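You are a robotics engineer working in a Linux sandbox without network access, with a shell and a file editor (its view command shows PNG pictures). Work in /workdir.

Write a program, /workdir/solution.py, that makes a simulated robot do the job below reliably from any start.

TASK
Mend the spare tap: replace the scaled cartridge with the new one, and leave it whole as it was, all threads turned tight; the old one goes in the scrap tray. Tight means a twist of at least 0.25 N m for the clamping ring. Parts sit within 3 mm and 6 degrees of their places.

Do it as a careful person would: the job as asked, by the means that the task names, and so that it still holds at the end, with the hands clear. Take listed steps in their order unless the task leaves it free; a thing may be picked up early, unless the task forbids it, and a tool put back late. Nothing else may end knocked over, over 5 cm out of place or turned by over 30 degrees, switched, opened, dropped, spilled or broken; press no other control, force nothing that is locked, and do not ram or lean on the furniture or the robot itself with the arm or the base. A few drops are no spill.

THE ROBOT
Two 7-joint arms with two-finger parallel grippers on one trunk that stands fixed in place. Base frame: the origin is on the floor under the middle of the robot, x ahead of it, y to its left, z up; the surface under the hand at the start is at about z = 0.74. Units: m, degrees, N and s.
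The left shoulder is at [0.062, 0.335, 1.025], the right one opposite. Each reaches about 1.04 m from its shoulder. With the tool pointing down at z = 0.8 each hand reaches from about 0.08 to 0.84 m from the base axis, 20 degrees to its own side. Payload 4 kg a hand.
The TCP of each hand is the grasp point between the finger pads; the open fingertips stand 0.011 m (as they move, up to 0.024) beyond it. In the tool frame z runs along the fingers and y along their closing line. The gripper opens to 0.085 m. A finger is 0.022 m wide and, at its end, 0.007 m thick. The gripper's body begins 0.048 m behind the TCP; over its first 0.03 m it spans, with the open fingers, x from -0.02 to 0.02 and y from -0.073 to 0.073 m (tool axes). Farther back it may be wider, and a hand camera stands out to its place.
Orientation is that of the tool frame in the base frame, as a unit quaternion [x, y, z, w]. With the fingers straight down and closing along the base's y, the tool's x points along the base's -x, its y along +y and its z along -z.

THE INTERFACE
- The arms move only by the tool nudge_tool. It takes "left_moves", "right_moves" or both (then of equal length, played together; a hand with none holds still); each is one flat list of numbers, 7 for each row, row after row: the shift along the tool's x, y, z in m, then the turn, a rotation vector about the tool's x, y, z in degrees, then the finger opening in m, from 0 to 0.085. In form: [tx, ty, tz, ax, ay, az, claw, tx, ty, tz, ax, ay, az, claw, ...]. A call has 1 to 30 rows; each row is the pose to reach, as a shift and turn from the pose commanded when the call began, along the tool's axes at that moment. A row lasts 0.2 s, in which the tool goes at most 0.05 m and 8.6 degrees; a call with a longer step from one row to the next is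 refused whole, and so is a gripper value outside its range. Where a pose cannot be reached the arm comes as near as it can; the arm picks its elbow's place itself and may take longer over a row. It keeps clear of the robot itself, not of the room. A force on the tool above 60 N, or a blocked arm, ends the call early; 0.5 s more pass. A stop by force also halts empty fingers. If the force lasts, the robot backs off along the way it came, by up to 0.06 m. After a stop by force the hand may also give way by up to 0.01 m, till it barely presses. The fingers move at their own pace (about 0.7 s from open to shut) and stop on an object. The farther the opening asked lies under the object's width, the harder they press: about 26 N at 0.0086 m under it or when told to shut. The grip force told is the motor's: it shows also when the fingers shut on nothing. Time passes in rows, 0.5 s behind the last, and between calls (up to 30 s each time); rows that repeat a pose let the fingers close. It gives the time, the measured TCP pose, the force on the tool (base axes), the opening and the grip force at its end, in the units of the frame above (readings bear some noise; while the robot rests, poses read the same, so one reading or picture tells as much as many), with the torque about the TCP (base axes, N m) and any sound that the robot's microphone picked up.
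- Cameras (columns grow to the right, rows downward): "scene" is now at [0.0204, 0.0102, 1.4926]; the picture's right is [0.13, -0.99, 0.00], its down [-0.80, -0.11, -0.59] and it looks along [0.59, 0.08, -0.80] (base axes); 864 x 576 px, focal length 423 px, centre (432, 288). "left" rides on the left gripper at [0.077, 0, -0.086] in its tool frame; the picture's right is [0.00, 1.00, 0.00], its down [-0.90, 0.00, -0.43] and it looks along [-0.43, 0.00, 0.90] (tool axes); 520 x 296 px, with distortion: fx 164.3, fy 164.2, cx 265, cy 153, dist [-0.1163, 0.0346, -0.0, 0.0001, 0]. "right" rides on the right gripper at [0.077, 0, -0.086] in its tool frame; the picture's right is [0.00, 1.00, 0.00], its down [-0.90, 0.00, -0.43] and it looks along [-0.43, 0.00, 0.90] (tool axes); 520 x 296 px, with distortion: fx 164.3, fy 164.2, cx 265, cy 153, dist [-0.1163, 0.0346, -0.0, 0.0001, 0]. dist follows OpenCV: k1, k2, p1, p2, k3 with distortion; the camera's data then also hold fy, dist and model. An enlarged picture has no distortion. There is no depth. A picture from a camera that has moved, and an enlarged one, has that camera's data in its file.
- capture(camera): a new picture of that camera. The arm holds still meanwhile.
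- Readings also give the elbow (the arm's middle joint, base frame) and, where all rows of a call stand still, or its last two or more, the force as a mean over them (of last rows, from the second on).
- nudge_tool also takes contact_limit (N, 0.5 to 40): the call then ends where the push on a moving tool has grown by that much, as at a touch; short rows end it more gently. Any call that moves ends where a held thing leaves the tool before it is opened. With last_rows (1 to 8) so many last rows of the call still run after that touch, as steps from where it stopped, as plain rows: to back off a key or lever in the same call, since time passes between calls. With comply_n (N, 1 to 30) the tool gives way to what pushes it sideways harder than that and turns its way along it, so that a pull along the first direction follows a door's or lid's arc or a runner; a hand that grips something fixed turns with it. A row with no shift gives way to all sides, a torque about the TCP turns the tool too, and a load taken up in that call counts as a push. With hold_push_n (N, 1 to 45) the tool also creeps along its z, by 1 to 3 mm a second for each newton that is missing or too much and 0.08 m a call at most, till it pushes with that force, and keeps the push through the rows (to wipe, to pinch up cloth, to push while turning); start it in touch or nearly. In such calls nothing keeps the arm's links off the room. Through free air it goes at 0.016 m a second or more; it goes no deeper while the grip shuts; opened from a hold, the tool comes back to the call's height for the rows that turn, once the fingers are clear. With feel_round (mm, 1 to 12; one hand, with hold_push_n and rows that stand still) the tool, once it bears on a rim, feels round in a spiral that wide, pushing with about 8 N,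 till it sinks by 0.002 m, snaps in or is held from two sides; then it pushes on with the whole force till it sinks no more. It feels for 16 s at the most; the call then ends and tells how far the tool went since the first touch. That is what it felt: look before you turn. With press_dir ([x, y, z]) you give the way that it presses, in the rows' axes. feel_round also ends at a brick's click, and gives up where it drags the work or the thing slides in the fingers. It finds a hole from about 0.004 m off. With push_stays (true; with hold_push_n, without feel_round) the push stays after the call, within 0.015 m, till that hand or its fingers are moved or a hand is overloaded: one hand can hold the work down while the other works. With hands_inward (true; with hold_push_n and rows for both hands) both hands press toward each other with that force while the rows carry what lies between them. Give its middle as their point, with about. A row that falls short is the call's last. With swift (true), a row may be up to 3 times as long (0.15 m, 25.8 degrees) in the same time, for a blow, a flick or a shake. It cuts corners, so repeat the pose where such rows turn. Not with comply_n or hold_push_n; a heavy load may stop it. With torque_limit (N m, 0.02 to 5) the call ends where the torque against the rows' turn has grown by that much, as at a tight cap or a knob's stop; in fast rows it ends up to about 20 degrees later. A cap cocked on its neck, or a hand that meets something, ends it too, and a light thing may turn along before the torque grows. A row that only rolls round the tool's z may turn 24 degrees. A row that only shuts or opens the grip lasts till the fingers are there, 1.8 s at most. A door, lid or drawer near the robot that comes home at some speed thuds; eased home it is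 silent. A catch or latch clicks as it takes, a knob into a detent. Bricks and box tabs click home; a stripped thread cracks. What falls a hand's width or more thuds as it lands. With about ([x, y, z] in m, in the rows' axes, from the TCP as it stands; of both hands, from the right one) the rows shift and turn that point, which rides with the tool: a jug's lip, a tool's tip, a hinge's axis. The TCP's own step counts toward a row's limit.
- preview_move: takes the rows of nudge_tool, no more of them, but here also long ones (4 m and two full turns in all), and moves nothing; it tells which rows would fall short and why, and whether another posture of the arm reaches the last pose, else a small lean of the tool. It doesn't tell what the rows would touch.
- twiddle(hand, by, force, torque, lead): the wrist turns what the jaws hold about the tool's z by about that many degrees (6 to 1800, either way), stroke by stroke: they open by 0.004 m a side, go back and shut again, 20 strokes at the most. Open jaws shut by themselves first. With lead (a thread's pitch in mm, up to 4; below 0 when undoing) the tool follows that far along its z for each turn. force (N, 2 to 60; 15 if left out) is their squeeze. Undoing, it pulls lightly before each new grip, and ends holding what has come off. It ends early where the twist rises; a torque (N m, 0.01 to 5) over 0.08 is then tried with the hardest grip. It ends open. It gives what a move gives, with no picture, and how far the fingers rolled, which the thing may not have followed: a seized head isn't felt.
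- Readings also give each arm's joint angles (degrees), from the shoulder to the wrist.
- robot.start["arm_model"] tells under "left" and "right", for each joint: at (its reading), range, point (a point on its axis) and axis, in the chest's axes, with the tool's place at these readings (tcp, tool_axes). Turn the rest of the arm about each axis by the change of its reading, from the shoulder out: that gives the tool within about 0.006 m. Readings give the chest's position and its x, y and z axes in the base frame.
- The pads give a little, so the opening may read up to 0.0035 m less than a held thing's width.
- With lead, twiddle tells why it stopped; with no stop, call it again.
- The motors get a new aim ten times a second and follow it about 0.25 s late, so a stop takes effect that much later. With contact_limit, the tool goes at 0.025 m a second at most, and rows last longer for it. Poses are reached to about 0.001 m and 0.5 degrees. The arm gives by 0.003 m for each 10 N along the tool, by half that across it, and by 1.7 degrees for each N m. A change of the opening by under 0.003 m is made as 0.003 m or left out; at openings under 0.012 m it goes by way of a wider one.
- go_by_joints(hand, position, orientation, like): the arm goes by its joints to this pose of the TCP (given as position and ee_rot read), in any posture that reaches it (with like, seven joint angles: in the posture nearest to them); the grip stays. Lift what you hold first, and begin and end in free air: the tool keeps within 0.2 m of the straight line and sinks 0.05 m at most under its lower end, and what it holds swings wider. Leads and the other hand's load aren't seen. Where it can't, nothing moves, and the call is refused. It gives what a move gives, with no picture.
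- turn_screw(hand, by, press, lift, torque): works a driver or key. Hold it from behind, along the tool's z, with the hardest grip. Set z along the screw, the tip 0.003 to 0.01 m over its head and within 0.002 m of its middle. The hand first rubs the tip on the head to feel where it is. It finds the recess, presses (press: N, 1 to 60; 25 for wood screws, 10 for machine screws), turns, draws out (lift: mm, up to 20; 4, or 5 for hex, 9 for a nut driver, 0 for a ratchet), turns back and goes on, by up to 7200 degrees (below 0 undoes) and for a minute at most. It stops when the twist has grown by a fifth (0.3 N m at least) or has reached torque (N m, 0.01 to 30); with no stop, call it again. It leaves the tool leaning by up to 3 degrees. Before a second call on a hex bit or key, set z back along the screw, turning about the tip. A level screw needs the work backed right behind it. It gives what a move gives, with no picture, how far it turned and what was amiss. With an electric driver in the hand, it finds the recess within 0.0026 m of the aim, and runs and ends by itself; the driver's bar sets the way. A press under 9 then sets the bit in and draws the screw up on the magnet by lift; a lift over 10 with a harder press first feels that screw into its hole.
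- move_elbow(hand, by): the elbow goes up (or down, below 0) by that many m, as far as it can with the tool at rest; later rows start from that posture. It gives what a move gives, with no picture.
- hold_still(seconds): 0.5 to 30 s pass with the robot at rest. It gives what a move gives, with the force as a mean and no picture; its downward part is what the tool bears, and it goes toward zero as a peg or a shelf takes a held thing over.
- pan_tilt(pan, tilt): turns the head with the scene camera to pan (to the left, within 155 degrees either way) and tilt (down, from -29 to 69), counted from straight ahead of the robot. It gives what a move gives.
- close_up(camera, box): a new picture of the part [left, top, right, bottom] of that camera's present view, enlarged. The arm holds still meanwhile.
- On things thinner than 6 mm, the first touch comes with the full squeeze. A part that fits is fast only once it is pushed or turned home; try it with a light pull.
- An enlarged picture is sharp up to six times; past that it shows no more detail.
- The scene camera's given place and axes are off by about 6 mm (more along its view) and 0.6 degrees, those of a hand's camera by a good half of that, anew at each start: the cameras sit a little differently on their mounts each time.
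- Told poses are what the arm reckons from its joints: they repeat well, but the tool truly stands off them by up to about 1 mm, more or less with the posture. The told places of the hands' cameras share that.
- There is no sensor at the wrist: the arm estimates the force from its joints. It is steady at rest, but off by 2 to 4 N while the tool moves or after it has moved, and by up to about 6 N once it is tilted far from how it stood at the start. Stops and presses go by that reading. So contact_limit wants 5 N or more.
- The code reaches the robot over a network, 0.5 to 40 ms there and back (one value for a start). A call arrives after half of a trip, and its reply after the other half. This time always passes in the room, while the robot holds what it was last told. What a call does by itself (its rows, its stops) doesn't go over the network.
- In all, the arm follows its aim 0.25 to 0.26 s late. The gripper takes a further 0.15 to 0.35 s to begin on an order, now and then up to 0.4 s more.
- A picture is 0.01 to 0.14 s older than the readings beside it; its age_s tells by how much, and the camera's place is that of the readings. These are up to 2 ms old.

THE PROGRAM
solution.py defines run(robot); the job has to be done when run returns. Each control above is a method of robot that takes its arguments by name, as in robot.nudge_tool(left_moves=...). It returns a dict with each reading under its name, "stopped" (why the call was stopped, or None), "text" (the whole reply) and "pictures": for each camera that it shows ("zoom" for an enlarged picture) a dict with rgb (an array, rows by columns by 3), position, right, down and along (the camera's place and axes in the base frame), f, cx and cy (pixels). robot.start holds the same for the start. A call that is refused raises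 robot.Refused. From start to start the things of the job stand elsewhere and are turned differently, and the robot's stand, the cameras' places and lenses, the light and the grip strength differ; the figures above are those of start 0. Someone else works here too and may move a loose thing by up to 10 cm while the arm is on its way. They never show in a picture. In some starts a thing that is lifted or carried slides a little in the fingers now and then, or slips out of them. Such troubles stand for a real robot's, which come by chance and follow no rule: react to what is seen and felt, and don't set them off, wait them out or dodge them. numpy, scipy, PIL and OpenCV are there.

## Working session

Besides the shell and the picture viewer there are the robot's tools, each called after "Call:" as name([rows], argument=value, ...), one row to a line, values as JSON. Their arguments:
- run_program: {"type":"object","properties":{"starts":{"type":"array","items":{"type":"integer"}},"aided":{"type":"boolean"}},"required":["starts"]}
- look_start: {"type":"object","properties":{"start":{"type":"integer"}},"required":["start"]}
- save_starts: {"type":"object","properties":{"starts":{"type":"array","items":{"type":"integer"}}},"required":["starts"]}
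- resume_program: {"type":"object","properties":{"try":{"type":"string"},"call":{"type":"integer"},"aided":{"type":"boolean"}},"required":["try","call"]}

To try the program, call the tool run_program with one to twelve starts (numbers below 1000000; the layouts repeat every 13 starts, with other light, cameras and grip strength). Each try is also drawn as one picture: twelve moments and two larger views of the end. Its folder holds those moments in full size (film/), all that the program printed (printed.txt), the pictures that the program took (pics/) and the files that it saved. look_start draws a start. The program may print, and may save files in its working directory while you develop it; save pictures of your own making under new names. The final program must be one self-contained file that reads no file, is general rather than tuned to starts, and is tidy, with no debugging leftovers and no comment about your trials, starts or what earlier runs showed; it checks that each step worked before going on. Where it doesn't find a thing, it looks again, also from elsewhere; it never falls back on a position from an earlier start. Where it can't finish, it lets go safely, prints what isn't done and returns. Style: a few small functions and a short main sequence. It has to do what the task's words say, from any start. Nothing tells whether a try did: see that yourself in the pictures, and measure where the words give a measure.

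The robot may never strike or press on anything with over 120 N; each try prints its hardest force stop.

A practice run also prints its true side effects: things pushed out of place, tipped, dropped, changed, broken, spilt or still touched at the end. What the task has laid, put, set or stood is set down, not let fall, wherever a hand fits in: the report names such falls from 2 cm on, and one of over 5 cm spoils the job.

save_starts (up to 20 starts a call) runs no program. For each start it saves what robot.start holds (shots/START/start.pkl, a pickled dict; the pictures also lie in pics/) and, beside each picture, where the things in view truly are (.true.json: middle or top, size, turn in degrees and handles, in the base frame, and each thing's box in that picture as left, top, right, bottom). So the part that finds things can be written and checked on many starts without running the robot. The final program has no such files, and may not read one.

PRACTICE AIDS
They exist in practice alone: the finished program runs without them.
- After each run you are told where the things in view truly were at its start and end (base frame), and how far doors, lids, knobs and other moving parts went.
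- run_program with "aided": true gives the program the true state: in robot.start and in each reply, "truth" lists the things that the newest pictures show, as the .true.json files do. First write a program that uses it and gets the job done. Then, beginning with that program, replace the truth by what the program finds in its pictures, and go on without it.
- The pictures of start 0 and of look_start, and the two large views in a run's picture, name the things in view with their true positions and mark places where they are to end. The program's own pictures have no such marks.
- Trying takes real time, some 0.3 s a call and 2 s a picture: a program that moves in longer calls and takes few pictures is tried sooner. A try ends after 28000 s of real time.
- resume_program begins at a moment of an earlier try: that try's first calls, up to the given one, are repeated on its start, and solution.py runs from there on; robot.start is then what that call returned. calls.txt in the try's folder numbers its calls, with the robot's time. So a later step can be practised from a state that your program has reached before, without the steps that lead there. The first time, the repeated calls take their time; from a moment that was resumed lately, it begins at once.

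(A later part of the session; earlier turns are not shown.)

Call:
run_program(starts=[65,66,68,71,55,57,60,61,62,63,64,67], aided=true)

```text
start 65: the program ran to its end; ended at 579 s after 332 calls; force stops 0; side effects: none; picture: runs/033_start65/film.png
truly, at the start (base frame, m): new cartridge middle [0.471, -0.118, 0.757], turned 95.0 degrees; domed shroud middle [0.643, 0.06, 0.878], turned 0.0 degrees; mixer lever middle [0.643, 0.027, 0.905], turned 0.0 degrees; tap scrap top [0.608, 0.23, 0.752], turned -90.0 degrees; spare tap middle [0.643, 0.026, 0.812], turned 0.0 degrees
truly, at the end (base frame, m): new cartridge middle [0.643, 0.059, 0.875], turned 0.0 degrees; domed shroud middle [0.644, 0.06, 0.878], turned 0.0 degrees; mixer lever middle [0.643, 0.027, 0.905], turned 0.0 degrees; scaled cartridge middle [0.609, 0.229, 0.787], turned 0.0 degrees; tap scrap top [0.608, 0.23, 0.752], turned -90.0 degrees; scrap tray middle [0.608, 0.23, 0.76], turned -90.0 degrees
Trying again: the new cartridge slipped out of the hand.
 145  271.2 MISHAP the new cartridge slipped out of the hand
Trying again: the new cartridge slipped out of the hand.
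 167  308.9 MISHAP the new cartridge slipped out of the hand
The tap is mended.
 332  578.6 END real 527

start 66: the program ran to its end; ended at 503 s after 292 calls; force stops 0; side effects: none; picture: runs/033_start66/film.png
truly, at the start (base frame, m): new cartridge middle [0.416, 0.019, 0.756], turned -92.0 degrees; domed shroud middle [0.593, 0.06, 0.878], turned 0.0 degrees; mixer lever middle [0.593, 0.027, 0.905], turned 0.0 degrees; tap scrap top [0.558, 0.23, 0.752], turned -90.0 degrees; scrap tray middle [0.558, 0.23, 0.76], turned -90.0 degrees; spare tap middle [0.593, 0.027, 0.812], turned 0.0 degrees
truly, at the end (base frame, m): new cartridge middle [0.594, 0.058, 0.875], turned 0.0 degrees; domed shroud middle [0.594, 0.06, 0.878], turned 0.0 degrees; mixer lever middle [0.594, 0.027, 0.905], turned 0.0 degrees; scaled cartridge middle [0.559, 0.23, 0.787], turned 0.0 degrees; tap scrap top [0.559, 0.23, 0.752], turned -90.0 degrees; scrap tray middle [0.559, 0.23, 0.76], turned -90.0 degrees
Trying again: the clamping ring is not where it was.
 156  297.5 MISHAP the clamping ring is not where it was
The tap is mended.
 292  502.6 END real 463

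start 68: the program ran to its end; ended at 417 s after 254 calls; force stops 0; side effects: none; picture: runs/033_start68/film.png
truly, at the start (base frame, m): new cartridge middle [0.542, -0.283, 0.783], turned 144.0 degrees; domed shroud middle [0.643, -0.04, 0.878], turned 0.0 degrees; mixer lever middle [0.643, -0.073, 0.905], turned 0.0 degrees; tap scrap top [0.608, 0.13, 0.752], turned -90.0 degrees; scrap tray middle [0.608, 0.13, 0.76], turned -90.0 degrees; spare tap middle [0.643, -0.073, 0.812], turned 0.0 degrees; red work board middle [0.663, -0.065, 0.744], turned -90.0 degrees
truly, at the end (base frame, m): new cartridge middle [0.644, -0.041, 0.875], turned 0.0 degrees; domed shroud middle [0.643, -0.04, 0.878], turned -1.0 degrees; mixer lever middle [0.643, -0.073, 0.905], turned -1.0 degrees; scaled cartridge middle [0.603, 0.129, 0.787], turned 0.0 degrees; tap scrap top [0.608, 0.13, 0.752], turned -90.0 degrees
The tap is mended.
 254  417.4 END real 413

start 71: the program ran to its end; ended at 424 s after 261 calls; force stops 0; side effects: none; picture: runs/033_start71/film.png
truly, at the start (base frame, m): new cartridge middle [0.503, -0.302, 0.783], turned -9.0 degrees; domed shroud middle [0.593, -0.09, 0.878], turned 0.0 degrees; mixer lever middle [0.593, -0.123, 0.905], turned 0.0 degrees; tap scrap top [0.558, 0.08, 0.752], turned -90.0 degrees; scrap tray middle [0.558, 0.08, 0.76], turned -90.0 degrees; spare tap middle [0.593, -0.124, 0.812], turned 0.0 degrees
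truly, at the end (base frame, m): new cartridge middle [0.593, -0.091, 0.875], turned 1.0 degrees; domed shroud middle [0.593, -0.09, 0.878], turned 0.0 degrees; mixer lever middle [0.593, -0.123, 0.905], turned -1.0 degrees; scaled cartridge middle [0.559, 0.078, 0.787], turned 0.0 degrees; tap scrap top [0.558, 0.08, 0.752], turned -90.0 degrees; spare tap middle [0.593, -0.123, 0.812], turned 0.0 degrees
The tap is mended.
 261  424.4 END real 418

start 55: the program ran to its end; ended at 514 s after 303 calls; force stops 0; side effects: none; picture: runs/033_start55/film.png
truly, at the start (base frame, m): new cartridge middle [0.542, -0.283, 0.783], turned 144.0 degrees; domed shroud middle [0.643, -0.04, 0.878], turned 0.0 degrees; mixer lever middle [0.643, -0.073, 0.905], turned 0.0 degrees; tap scrap top [0.608, 0.13, 0.752], turned -90.0 degrees
truly, at the end (base frame, m): new cartridge middle [0.643, -0.041, 0.875], turned 0.0 degrees; domed shroud middle [0.643, -0.04, 0.878], turned -1.0 degrees; mixer lever middle [0.644, -0.073, 0.905], turned 1.0 degrees; scaled cartridge middle [0.602, 0.128, 0.787], turned 0.0 degrees; tap scrap top [0.608, 0.13, 0.752], turned -90.0 degrees
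Trying again: the clamping ring is not where it was.
 137  245.2 MISHAP the clamping ring is not where it was
The tap is mended.
 303  513.7 END real 478

start 57: the program ran to its end; ended at 473 s after 280 calls; force stops 0; side effects: none; picture: runs/033_start57/film.png
truly, at the start (base frame, m): new cartridge middle [0.556, -0.203, 0.783], turned -40.0 degrees; domed shroud middle [0.643, 0.06, 0.878], turned 0.0 degrees; mixer lever middle [0.643, 0.027, 0.905], turned 0.0 degrees; tap scrap top [0.608, 0.23, 0.752], turned -90.0 degrees; scrap tray middle [0.608, 0.23, 0.76], turned -90.0 degrees
truly, at the end (base frame, m): new cartridge middle [0.642, 0.059, 0.875], turned 0.0 degrees; domed shroud middle [0.643, 0.06, 0.878], turned 0.0 degrees; mixer lever middle [0.643, 0.027, 0.905], turned 1.0 degrees; scaled cartridge middle [0.608, 0.229, 0.787], turned 0.0 degrees; tap scrap top [0.608, 0.23, 0.752], turned -90.0 degrees; scrap tray middle [0.608, 0.23, 0.76], turned -90.0 degrees
The tap is mended.
 280  473.2 END real 459

start 60: the program ran to its end; ended at 476 s after 272 calls; force stops 0; side effects: none; picture: runs/033_start60/film.png
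truly, at the start (base frame, m): new cartridge middle [0.611, -0.227, 0.783], turned -87.0 degrees; domed shroud middle [0.643, 0.01, 0.878], turned 0.0 degrees; mixer lever middle [0.643, -0.023, 0.905], turned 0.0 degrees; tap scrap top [0.608, 0.18, 0.752], turned -90.0 degrees; scrap tray middle [0.608, 0.18, 0.76], turned -90.0 degrees
truly, at the end (base frame, m): new cartridge middle [0.644, 0.009, 0.875], turned 1.0 degrees; domed shroud middle [0.644, 0.01, 0.878], turned -1.0 degrees; mixer lever middle [0.644, -0.023, 0.905], turned 0.0 degrees; scaled cartridge middle [0.608, 0.179, 0.787], turned 0.0 degrees; tap scrap top [0.609, 0.18, 0.752], turned -90.0 degrees; scrap tray middle [0.609, 0.18, 0.76], turned -90.0 degrees
The tap is mended.
 272  476.2 END real 472

start 61: the program ran to its end; ended at 473 s after 282 calls; force stops 0; side effects: none; picture: runs/033_start61/film.png
truly, at the start (base frame, m): new cartridge middle [0.541, -0.154, 0.783], turned -12.0 degrees; domed shroud middle [0.643, 0.06, 0.878], turned 0.0 degrees; mixer lever middle [0.643, 0.027, 0.905], turned 0.0 degrees; tap scrap top [0.608, 0.23, 0.752], turned -90.0 degrees; scrap tray middle [0.608, 0.23, 0.76], turned -90.0 degrees
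truly, at the end (base frame, m): new cartridge middle [0.643, 0.058, 0.875], turned 1.0 degrees; domed shroud middle [0.642, 0.06, 0.878], turned -1.0 degrees; mixer lever middle [0.642, 0.027, 0.905], turned 0.0 degrees; scaled cartridge middle [0.607, 0.229, 0.787], turned 0.0 degrees; tap scrap top [0.608, 0.23, 0.752], turned -90.0 degrees; scrap tray middle [0.608, 0.23, 0.76], turned -90.0 degrees
Trying again: the lever slipped out of the hand.
 247  410.5 MISHAP the lever slipped out of the hand
The tap is mended.
 282  473.1 END real 461

start 62: the program ran to its end; ended at 413 s after 250 calls; force stops 0; side effects: none; picture: runs/033_start62/film.png
truly, at the start (base frame, m): new cartridge middle [0.491, 0.001, 0.783], turned -35.0 degrees; domed shroud middle [0.593, 0.11, 0.878], turned 0.0 degrees; mixer lever middle [0.593, 0.077, 0.905], turned 0.0 degrees; tap scrap top [0.558, 0.28, 0.752], turned -90.0 degrees; spare tap middle [0.593, 0.076, 0.812], turned 0.0 degrees; red work board middle [0.613, 0.085, 0.744], turned -90.0 degrees
truly, at the end (base frame, m): new cartridge middle [0.594, 0.109, 0.875], turned 0.0 degrees; domed shroud middle [0.593, 0.11, 0.878], turned 1.0 degrees; mixer lever middle [0.593, 0.077, 0.905], turned -1.0 degrees; scaled cartridge middle [0.557, 0.279, 0.787], turned 0.0 degrees; tap scrap top [0.558, 0.28, 0.752], turned -90.0 degrees; scrap tray middle [0.558, 0.28, 0.76], turned -90.0 degrees
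The tap is mended.
 250  412.9 END real 424

start 63: the program ran to its end; ended at 420 s after 249 calls; force stops 0; side effects: none; picture: runs/033_start63/film.png
truly, at the start (base frame, m): new cartridge middle [0.537, 0.003, 0.783], turned 163.0 degrees; domed shroud middle [0.643, 0.01, 0.878], turned 0.0 degrees; mixer lever middle [0.643, -0.023, 0.905], turned 0.0 degrees; tap scrap top [0.608, 0.18, 0.752], turned -90.0 degrees; scrap tray middle [0.608, 0.18, 0.76], turned -90.0 degrees
truly, at the end (base frame, m): new cartridge middle [0.644, 0.01, 0.875], turned 1.0 degrees; domed shroud middle [0.643, 0.011, 0.878], turned 1.0 degrees; mixer lever middle [0.644, -0.022, 0.905], turned 1.0 degrees; scaled cartridge middle [0.608, 0.179, 0.787], turned 0.0 degrees; tap scrap top [0.608, 0.181, 0.752], turned -90.0 degrees; scrap tray middle [0.608, 0.181, 0.76], turned -90.0 degrees
The tap is mended.
 249  419.5 END real 422

start 64: the program ran to its end; ended at 699 s after 398 calls; force stops 0; side effects: none; picture: runs/033_start64/film.png
truly, at the start (base frame, m): new cartridge middle [0.512, -0.236, 0.757], turned -85.0 degrees; domed shroud middle [0.693, -0.09, 0.878], turned 0.0 degrees; mixer lever middle [0.693, -0.123, 0.905], turned 0.0 degrees; tap scrap top [0.658, 0.08, 0.752], turned -90.0 degrees
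truly, at the end (base frame, m): new cartridge middle [0.693, -0.091, 0.875], turned -1.0 degrees; domed shroud middle [0.693, -0.09, 0.878], turned -94.0 degrees; mixer lever middle [0.693, -0.123, 0.905], turned 0.0 degrees; scaled cartridge middle [0.647, 0.072, 0.787], turned 0.0 degrees; tap scrap top [0.658, 0.08, 0.752], turned -90.0 degrees
Trying again: the shroud slipped out of the hand.
 260  435.7 MISHAP the shroud slipped out of the hand
Trying again: the shroud is not where it was.
 341  590.4 MISHAP the shroud is not where it was
The tap is mended.
 398  698.6 END real 621

start 67: the program ran to its end; ended at 432 s after 252 calls; force stops 0; side effects: none; picture: runs/033_start67/film.png
truly, at the start (base frame, m): new cartridge middle [0.562, -0.29, 0.783], turned 83.0 degrees; domed shroud middle [0.643, -0.04, 0.878], turned 0.0 degrees; mixer lever middle [0.643, -0.073, 0.905], turned 0.0 degrees; tap scrap top [0.608, 0.13, 0.752], turned -90.0 degrees; scrap tray middle [0.608, 0.13, 0.76], turned -90.0 degrees; spare tap middle [0.643, -0.073, 0.812], turned 0.0 degrees
truly, at the end (base frame, m): new cartridge middle [0.644, -0.04, 0.875], turned 1.0 degrees; domed shroud middle [0.643, -0.039, 0.878], turned -1.0 degrees; mixer lever middle [0.644, -0.072, 0.905], turned 1.0 degrees; scaled cartridge middle [0.602, 0.128, 0.787], turned 0.0 degrees; tap scrap top [0.608, 0.131, 0.752], turned -90.0 degrees
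The tap is mended.
 252  431.7 END real 429
```

```bash
cd /workdir/runs; for s in 65 66 68 71 55 57 60 61 62 63 64 67; do echo == $s; grep -E "idle|felt|tight " 033_start$s/log.txt | cut -c1-220; done
```

```text
== 65
 243  438.7 idle 0.06 grip 32.6
 286  509.5 felt 0.41 0.36 0.54 0.49 0.42 0.44 0.51 0.46 0.40 0.21 0.10 0.07 0.09
 288  511.5 tight True ring z 0.0000
== 66
 192  354.5 idle 0.04 grip 25.1
 246  432.9 felt 0.50 0.50 0.49 0.51 0.44 0.50 0.37 0.34 0.25 0.25 0.21 0.57 0.66 0.65 0.72 0.74 0.57 0.60 0.57 0.55 0.51 0.52 0.49 0.44
 248  434.9 tight True ring z 0.0001
== 68
 153  262.9 idle 0.06 grip 34.6
 207  339.4 felt 0.14 0.37 0.46 0.51 0.40 0.34 0.29 0.18 0.19 0.37 0.42 0.58 0.63 0.77 0.93 0.89 0.79 0.67 0.57 0.44 0.44 0.37 0.35 0.40
 209  341.5 tight True ring z 0.0001
== 71
 161  268.3 idle -0.02 grip 25.3
 213  344.3 felt 0.31 0.41 0.55 0.61 0.65 0.72 0.59 0.52 0.57 0.46 0.50 0.43 0.40 0.43 0.37 0.24 0.34 0.26 0.21 0.45 0.53 0.80 0.62 0.52
 215  346.6 tight True ring z 0.0001
== 55
 195  350.9 idle 0.08 grip 27.0
 228  409.3 felt -0.00 0.05 0.01 -0.07
 241  423.2 felt 0.36 0.30 0.21 0.16 0.19 0.16 0.16 0.20 0.25 0.10 0.10 0.01
 256  434.7 felt 0.49 0.48 0.33 0.31 0.25 0.23 0.33 0.20 0.15 0.21 0.21 0.13 -0.01 0.17
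 258  436.8 tight True ring z 0.0001
== 57
 177  318.6 idle 0.01 grip 44.4
 234  401.4 felt 0.09 0.44 0.53 0.33 0.27 0.70 0.79 0.74 0.90 0.94 0.94 0.88 0.86 0.26 0.56 0.64 0.34 0.42 0.40 0.01 0.18 0.18 0.30 0.52
 236  404.2 tight True ring z 0.0001
== 60
 172  325.4 idle 0.10 grip 32.4
 226  404.5 felt 0.09 0.31 0.25 0.51 0.54 0.61 0.72 0.42 0.47 0.37 0.51 0.47 0.24 0.28 0.27 0.23 0.08 0.12 0.11 0.24 0.43 0.59 0.56 0.45
 228  406.7 tight True ring z 0.0001
== 61
 156  278.8 idle 0.09 grip 39.7
 192  346.1 felt 0.29 0.21 -0.11 0.26 0.04
 217  364.7 felt 0.44 0.42 0.78 0.62 0.62 0.67 0.58 0.52 0.54 0.32 0.26 0.24 0.22 0.43 0.62 0.73 0.76 0.79 0.85 0.81 0.68 0.62 0.64 0.50
 219  366.9 tight True ring z 0.0001
== 62
 152  267.0 idle 0.22 grip 38.8
 204  342.8 felt 0.31 0.59 0.40 0.79 0.81 0.76 0.56 0.28 0.54 0.41 0.37 0.32 0.21 0.30 0.15 0.05 0.17 0.37 0.64 0.76 0.64 0.69 0.57 0.59
 206  345.5 tight True ring z 0.0001
== 63
 150  276.1 idle 0.07 grip 35.9
 203  350.9 felt 0.10 0.35 0.38 0.42 0.60 0.64 0.57 0.78 0.70 0.71 0.48 0.40 0.48 0.34 0.40 0.43 0.22 0.12 0.21 0.10 -0.27
 205  353.0 tight True ring z 0.0001
== 64
 177  320.3 idle 0.21 grip 30.9
 183  330.4 felt 0.08 0.07 0.07 0.04
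 197  351.4 felt -0.07 0.07 0.08 0.08
 224  394.5 felt 0.21 0.14 0.20 0.01 0.16 -0.02
 249  415.5 felt 0.30 0.83 0.84 0.84 0.89 0.71 0.72 0.73 0.58 0.49 0.39 0.32 0.26 0.18 0.18 0.14 0.08 0.15 0.34 0.61 0.78 0.48 0.43 0.53
 251  418.4 tight True ring z 0.0001
== 67
 151  267.9 idle -0.03 grip 31.2
 205  351.6 felt 0.30 0.40 0.59 0.52 0.49 0.48 0.49 0.41 0.34 0.29 0.29 0.17 0.17 0.20 0.43 0.59 0.71 0.71 0.68 0.39 0.48 0.49 0.48 0.48
 207  354.4 tight True ring z 0.0001
```

```bash
cd /workdir/dev && python3 build.py final && cp ../solution.py /tmp/final_034.py && cp -r ../src /tmp/src_034 && diff /tmp/final_029.py ../solution.py; ls ../runs/033_start64/pics | head -100; grep -n -i "shroud" ../src/c_things.py
```

```text
1524 lines
1415c1415
<     """Turn on while the ring resists. Tells whether it bears a twist well above the one asked for."""
---
>     """Turn on while the ring resists, till the fingers slip on it. Tells whether it bore well over the twist asked."""
1417c1417
<     for twist in twists(arm, 20):
---
>     for twist in twists(arm, 24):
1419c1419
<         if felt[-1] > 0.62 or len(felt) > 3 and not 0.1 < np.mean(felt[-3:]) < 0.35:
---
>         if len(felt) > 3 and np.mean(felt[-3:]) < 0.1:
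1421c1421
<     return felt[-1] > 0.62 or np.mean(felt[-3:]) >= 0.35
---
>     return np.convolve(felt, np.ones(3) / 3, "valid").max() > 0.4
000_left.json
000_left.png
000_right.json
000_right.png
000_scene.json
000_scene.png
004_zoom.json
004_zoom.png
008_zoom.json
008_zoom.png
009_scene.json
009_scene.png
010_zoom.json
010_zoom.png
014_zoom.json
014_zoom.png
022_zoom.json
022_zoom.png
027_zoom.json
027_zoom.png
030_zoom.json
030_zoom.png
034_zoom.json
034_zoom.png
040_zoom.json
040_zoom.png
056_zoom.json
056_zoom.png
059_zoom.json
059_zoom.png
063_zoom.json
063_zoom.png
066_zoom.json
066_zoom.png
070_zoom.json
070_zoom.png
084_zoom.json
084_zoom.png
098_zoom.json
098_zoom.png
108_zoom.json
108_zoom.png
119_zoom.json
119_zoom.png
129_zoom.json
129_zoom.png
137_zoom.json
137_zoom.png
149_zoom.json
149_zoom.png
156_zoom.json
156_zoom.png
163_zoom.json
163_zoom.png
166_zoom.json
166_zoom.png
170_zoom.json
170_zoom.png
177_zoom.json
177_zoom.png
187_zoom.json
187_zoom.png
194_zoom.json
194_zoom.png
202_zoom.json
202_zoom.png
221_zoom.json
221_zoom.png
237_zoom.json
237_zoom.png
249_zoom.json
249_zoom.png
293_zoom.json
293_zoom.png
300_zoom.json
300_zoom.png
303_zoom.json
303_zoom.png
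307_zoom.json
307_zoom.png
310_zoom.json
310_zoom.png
313_zoom.json
313_zoom.png
325_zoom.json
325_zoom.png
328_zoom.json
328_zoom.png
331_zoom.json
331_zoom.png
334_zoom.json
334_zoom.png
338_zoom.json
338_zoom.png
348_zoom.json
348_zoom.png
351_zoom.json
351_zoom.png
355_zoom.json
355_zoom.png
90:def shroud():
92:    return Part("shroud", solids, "plain", paint=(19, 20), seat=0.116, entry=0.017, tips=0.0015,
```

View /workdir/runs/033_start64/film.png

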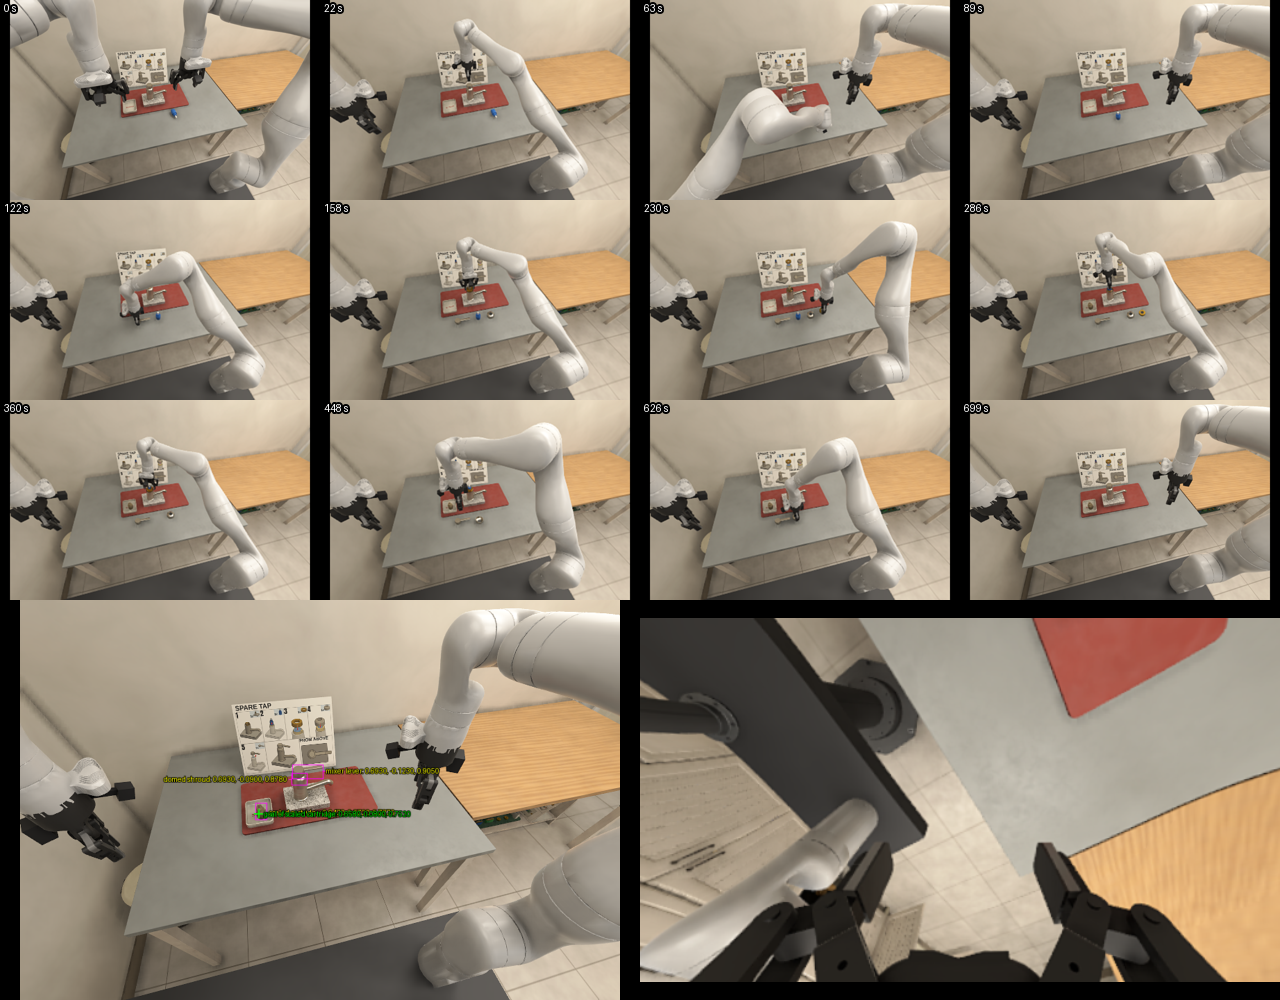

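```bash
cd /workdir/runs/033_start64/pics; python3 - <<'E'
from PIL import Image
import glob
fs=[f"{n:03d}_zoom.png" for n in (84,98,310,313,331,338,348,351,355)]
W=Image.new("RGB",(1500,1140))
for i,f in enumerate(fs):
    im=Image.open(f); im.thumbnail((500,380)); W.paste(im,((i%3)*500,(i//3)*380))
W.save("/tmp/m.png")
E
```

```text
(no output)
```

View /tmp/m.png

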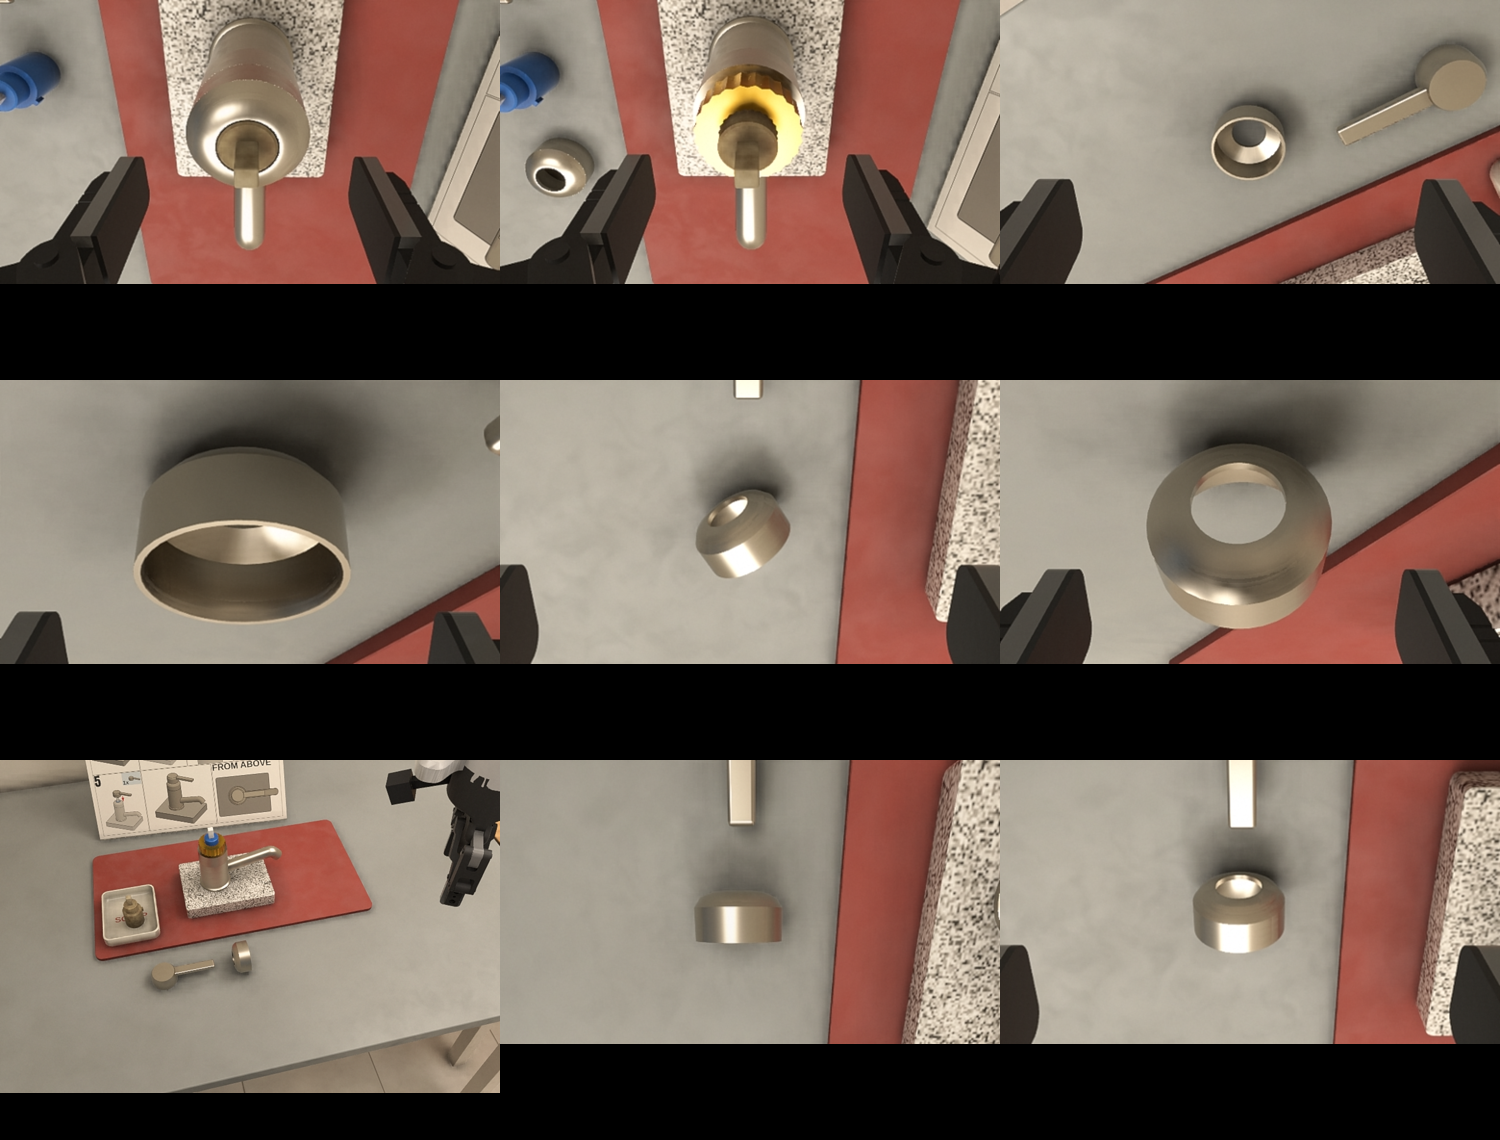

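Call:
run_program(starts=[112,113,114,115,116,117,118,119,120,121,122,123])

```text
start 112: the program ran to its end; ended at 468 s after 273 calls; force stops 0; side effects: none; picture: runs/034_start112/film.png
truly, at the start (base frame, m): new cartridge middle [0.611, -0.227, 0.783], turned -87.0 degrees; domed shroud middle [0.643, 0.01, 0.878], turned 0.0 degrees; mixer lever middle [0.643, -0.023, 0.905], turned 0.0 degrees; tap scrap top [0.608, 0.18, 0.752], turned -90.0 degrees; scrap tray middle [0.608, 0.18, 0.76], turned -90.0 degrees; spare tap middle [0.643, -0.023, 0.812], turned 0.0 degrees
truly, at the end (base frame, m): new cartridge middle [0.643, 0.009, 0.875], turned 0.0 degrees; domed shroud middle [0.643, 0.011, 0.878], turned -1.0 degrees; mixer lever middle [0.644, -0.022, 0.905], turned 1.0 degrees; scaled cartridge middle [0.61, 0.179, 0.787], turned 0.0 degrees; tap scrap top [0.608, 0.181, 0.752], turned -90.0 degrees; scrap tray middle [0.608, 0.181, 0.76], turned -90.0 degrees
The tap is mended.

start 113: the program ran to its end; ended at 444 s after 251 calls; force stops 0; side effects: none; picture: runs/034_start113/film.png
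truly, at the start (base frame, m): new cartridge middle [0.541, -0.154, 0.783], turned -12.0 degrees; domed shroud middle [0.643, 0.06, 0.878], turned 0.0 degrees; mixer lever middle [0.643, 0.027, 0.905], turned 0.0 degrees; tap scrap top [0.608, 0.23, 0.752], turned -90.0 degrees; scrap tray middle [0.608, 0.23, 0.76], turned -90.0 degrees
truly, at the end (base frame, m): new cartridge middle [0.643, 0.058, 0.875], turned 1.0 degrees; domed shroud middle [0.643, 0.06, 0.878], turned 0.0 degrees; mixer lever middle [0.643, 0.027, 0.905], turned 0.0 degrees; scaled cartridge middle [0.609, 0.226, 0.787], turned 0.0 degrees; tap scrap top [0.608, 0.23, 0.752], turned -90.0 degrees; scrap tray middle [0.608, 0.23, 0.76], turned -90.0 degrees
The tap is mended.

start 114: the program ran to its end; ended at 412 s after 252 calls; force stops 0; side effects: none; picture: runs/034_start114/film.png
truly, at the start (base frame, m): new cartridge middle [0.491, 0.001, 0.783], turned -35.0 degrees; domed shroud middle [0.593, 0.11, 0.878], turned 0.0 degrees; mixer lever middle [0.593, 0.077, 0.905], turned 0.0 degrees; tap scrap top [0.558, 0.28, 0.752], turned -90.0 degrees; scrap tray middle [0.558, 0.28, 0.76], turned -90.0 degrees; spare tap middle [0.593, 0.077, 0.812], turned 0.0 degrees; red work board middle [0.613, 0.085, 0.744], turned -90.0 degrees
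truly, at the end (base frame, m): new cartridge middle [0.594, 0.109, 0.875], turned 0.0 degrees; domed shroud middle [0.593, 0.111, 0.878], turned 1.0 degrees; mixer lever middle [0.593, 0.078, 0.905], turned 0.0 degrees; scaled cartridge middle [0.559, 0.28, 0.787], turned 0.0 degrees; tap scrap top [0.558, 0.28, 0.752], turned -90.0 degrees; scrap tray middle [0.558, 0.28, 0.76], turned -90.0 degrees
The tap is mended.

start 115: the program ran to its end; ended at 433 s after 253 calls; force stops 0; side effects: none; picture: runs/034_start115/film.png
truly, at the start (base frame, m): new cartridge middle [0.537, 0.003, 0.783], turned 162.0 degrees; domed shroud middle [0.643, 0.01, 0.878], turned 0.0 degrees; mixer lever middle [0.643, -0.023, 0.905], turned 0.0 degrees; tap scrap top [0.608, 0.18, 0.752], turned -90.0 degrees; scrap tray middle [0.608, 0.18, 0.76], turned -90.0 degrees; spare tap middle [0.643, -0.024, 0.812], turned 0.0 degrees
truly, at the end (base frame, m): new cartridge middle [0.644, 0.009, 0.875], turned -2.0 degrees; domed shroud middle [0.644, 0.01, 0.878], turned 0.0 degrees; mixer lever middle [0.644, -0.023, 0.905], turned 1.0 degrees; scaled cartridge middle [0.608, 0.179, 0.787], turned 0.0 degrees; tap scrap top [0.609, 0.18, 0.752], turned -90.0 degrees; scrap tray middle [0.609, 0.18, 0.76], turned -90.0 degrees
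The tap is mended.

start 116: the program ran to its end; ended at 495 s after 292 calls; force stops 0; side effects: none; picture: runs/034_start116/film.png
truly, at the start (base frame, m): new cartridge middle [0.512, -0.236, 0.757], turned -85.0 degrees; domed shroud middle [0.693, -0.09, 0.878], turned 0.0 degrees; mixer lever middle [0.693, -0.123, 0.905], turned 0.0 degrees; tap scrap top [0.658, 0.08, 0.752], turned -90.0 degrees; scrap tray middle [0.658, 0.08, 0.76], turned -90.0 degrees; spare tap middle [0.693, -0.123, 0.812], turned 0.0 degrees
truly, at the end (base frame, m): new cartridge middle [0.693, -0.091, 0.875], turned 1.0 degrees; domed shroud middle [0.693, -0.089, 0.878], turned -23.0 degrees; mixer lever middle [0.693, -0.122, 0.905], turned 0.0 degrees; scaled cartridge middle [0.646, 0.072, 0.787], turned 0.0 degrees; tap scrap top [0.658, 0.08, 0.752], turned -90.0 degrees
Trying again: the shroud slipped out of the hand.
The tap is mended.

start 117: the program ran to its end; ended at 475 s after 279 calls; force stops 0; side effects: none; picture: runs/034_start117/film.png
truly, at the start (base frame, m): new cartridge middle [0.471, -0.117, 0.757], turned 95.0 degrees; domed shroud middle [0.643, 0.06, 0.878], turned 0.0 degrees; mixer lever middle [0.643, 0.027, 0.905], turned 0.0 degrees; tap scrap top [0.608, 0.23, 0.752], turned -90.0 degrees; scrap tray middle [0.608, 0.23, 0.76], turned -90.0 degrees
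truly, at the end (base frame, m): new cartridge middle [0.644, 0.059, 0.875], turned 0.0 degrees; domed shroud middle [0.643, 0.06, 0.878], turned 0.0 degrees; mixer lever middle [0.644, 0.027, 0.905], turned 1.0 degrees; scaled cartridge middle [0.608, 0.229, 0.787], turned 0.0 degrees; tap scrap top [0.608, 0.23, 0.752], turned -90.0 degrees; scrap tray middle [0.608, 0.23, 0.76], turned -90.0 degrees
The tap is mended.

start 118: the program ran to its end; ended at 559 s after 331 calls; force stops 0; side effects: none; picture: runs/034_start118/film.png
truly, at the start (base frame, m): new cartridge middle [0.416, 0.019, 0.756], turned -92.0 degrees; domed shroud middle [0.593, 0.06, 0.878], turned 0.0 degrees; mixer lever middle [0.593, 0.027, 0.905], turned 0.0 degrees; tap scrap top [0.558, 0.23, 0.752], turned -90.0 degrees; scrap tray middle [0.558, 0.23, 0.76], turned -90.0 degrees; spare tap middle [0.593, 0.026, 0.812], turned 0.0 degrees
truly, at the end (base frame, m): new cartridge middle [0.593, 0.058, 0.875], turned 0.0 degrees; domed shroud middle [0.593, 0.06, 0.878], turned 0.0 degrees; mixer lever middle [0.593, 0.027, 0.905], turned -1.0 degrees; scaled cartridge middle [0.558, 0.228, 0.787], turned 0.0 degrees; tap scrap top [0.558, 0.23, 0.752], turned -90.0 degrees; scrap tray middle [0.558, 0.23, 0.76], turned -90.0 degrees
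Trying again: the scaled cartridge slipped out of the hand.
The tap is mended.

start 119: the program ran to its end; ended at 422 s after 255 calls; force stops 0; side effects: none; picture: runs/034_start119/film.png
truly, at the start (base frame, m): new cartridge middle [0.562, -0.29, 0.783], turned 83.0 degrees; domed shroud middle [0.643, -0.04, 0.878], turned 0.0 degrees; mixer lever middle [0.643, -0.073, 0.905], turned 0.0 degrees; tap scrap top [0.608, 0.13, 0.752], turned -90.0 degrees
truly, at the end (base frame, m): new cartridge middle [0.644, -0.041, 0.875], turned -2.0 degrees; domed shroud middle [0.644, -0.04, 0.878], turned 1.0 degrees; mixer lever middle [0.644, -0.073, 0.905], turned 1.0 degrees; scaled cartridge middle [0.603, 0.129, 0.787], turned 0.0 degrees; tap scrap top [0.608, 0.13, 0.752], turned -90.0 degrees
The tap is mended.

start 120: the program ran to its end; ended at 433 s after 262 calls; force stops 0; side effects: none; picture: runs/034_start120/film.png
truly, at the start (base frame, m): new cartridge middle [0.542, -0.283, 0.783], turned 144.0 degrees; domed shroud middle [0.643, -0.04, 0.878], turned 0.0 degrees; mixer lever middle [0.643, -0.073, 0.905], turned 0.0 degrees; tap scrap top [0.608, 0.13, 0.752], turned -90.0 degrees
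truly, at the end (base frame, m): new cartridge middle [0.643, -0.042, 0.875], turned 0.0 degrees; domed shroud middle [0.643, -0.04, 0.878], turned -1.0 degrees; mixer lever middle [0.643, -0.073, 0.905], turned -1.0 degrees; scaled cartridge middle [0.602, 0.128, 0.787], turned 0.0 degrees; tap scrap top [0.608, 0.13, 0.752], turned -90.0 degrees
The tap is mended.

start 121: the program ran to its end; ended at 463 s after 278 calls; force stops 0; side effects: none; picture: runs/034_start121/film.png
truly, at the start (base frame, m): new cartridge middle [0.402, -0.011, 0.759], turned 101.0 degrees; domed shroud middle [0.593, 0.06, 0.878], turned 0.0 degrees; mixer lever middle [0.593, 0.027, 0.905], turned 0.0 degrees; tap scrap top [0.558, 0.23, 0.752], turned -90.0 degrees
truly, at the end (base frame, m): new cartridge middle [0.594, 0.059, 0.875], turned 0.0 degrees; domed shroud middle [0.593, 0.06, 0.878], turned 0.0 degrees; mixer lever middle [0.593, 0.027, 0.905], turned -1.0 degrees; scaled cartridge middle [0.559, 0.229, 0.787], turned 0.0 degrees; tap scrap top [0.558, 0.23, 0.752], turned -90.0 degrees; scrap tray middle [0.558, 0.23, 0.76], turned -90.0 degrees
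The tap is mended.

start 122: the program ran to its end; ended at 477 s after 280 calls; force stops 0; side effects: none; picture: runs/034_start122/film.png
truly, at the start (base frame, m): new cartridge middle [0.556, -0.203, 0.783], turned -40.0 degrees; domed shroud middle [0.643, 0.06, 0.878], turned 0.0 degrees; mixer lever middle [0.643, 0.027, 0.905], turned 0.0 degrees; tap scrap top [0.608, 0.23, 0.752], turned -90.0 degrees; spare tap middle [0.643, 0.026, 0.812], turned 0.0 degrees; scrap tray middle [0.608, 0.23, 0.76], turned -90.0 degrees
truly, at the end (base frame, m): new cartridge middle [0.644, 0.058, 0.875], turned 0.0 degrees; domed shroud middle [0.644, 0.06, 0.878], turned 1.0 degrees; mixer lever middle [0.644, 0.027, 0.905], turned 0.0 degrees; scaled cartridge middle [0.608, 0.229, 0.787], turned 0.0 degrees; tap scrap top [0.609, 0.23, 0.752], turned -90.0 degrees; scrap tray middle [0.609, 0.23, 0.76], turned -90.0 degrees
The tap is mended.

start 123: the program ran to its end; ended at 421 s after 254 calls; force stops 0; side effects: none; picture: runs/034_start123/film.png
truly, at the start (base frame, m): new cartridge middle [0.503, -0.302, 0.783], turned -9.0 degrees; domed shroud middle [0.593, -0.09, 0.878], turned 0.0 degrees; mixer lever middle [0.593, -0.123, 0.905], turned 0.0 degrees; tap scrap top [0.558, 0.08, 0.752], turned -90.0 degrees
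truly, at the end (base frame, m): new cartridge middle [0.593, -0.09, 0.875], turned 0.0 degrees; domed shroud middle [0.593, -0.09, 0.878], turned -1.0 degrees; mixer lever middle [0.593, -0.123, 0.905], turned -1.0 degrees; scaled cartridge middle [0.558, 0.078, 0.787], turned 0.0 degrees; tap scrap top [0.558, 0.08, 0.752], turned -90.0 degrees; spare tap middle [0.593, -0.123, 0.812], turned 0.0 degrees
The tap is mended.
```

```bash
cd /workdir/runs; ls 034_start116 034_start116/film; sed -n '200,206p' 034_start112/calls.txt | cut -c1-400; python3 - <<'E'
from PIL import Image, ImageDraw
import glob
W=Image.new("RGB",(1600,900))
for i,s in enumerate(range(112,124)):
    f=sorted(glob.glob(f"034_start{s}/film/*"))
    f=[x for x in f if x.endswith(".png")]
    im=Image.open(f"034_start{s}/film.png").crop((120,660,520,960))
    ImageDraw.Draw(im).text((4,4),str(s),fill="red")
    W.paste(im,((i%4)*400,(i//4)*300))
W.save("/tmp/m.png")
E
```

```text
034_start116:
calls.txt
film
film.png
pics
printed.txt
solution.py

034_start116/film:
00_0s.png
01_23s.png
02_47s.png
03_77s.png
04_107s.png
05_140s.png
06_166s.png
07_219s.png
08_271s.png
09_335s.png
10_415s.png
11_495s.png
200 374.7 s nudge_tool
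201 375.4 s nudge_tool
202 376.4 s nudge_tool
203 381.5 s nudge_tool
204 382.2 s nudge_tool
205 382.9 s nudge_tool
206 383.6 s nudge_tool
```

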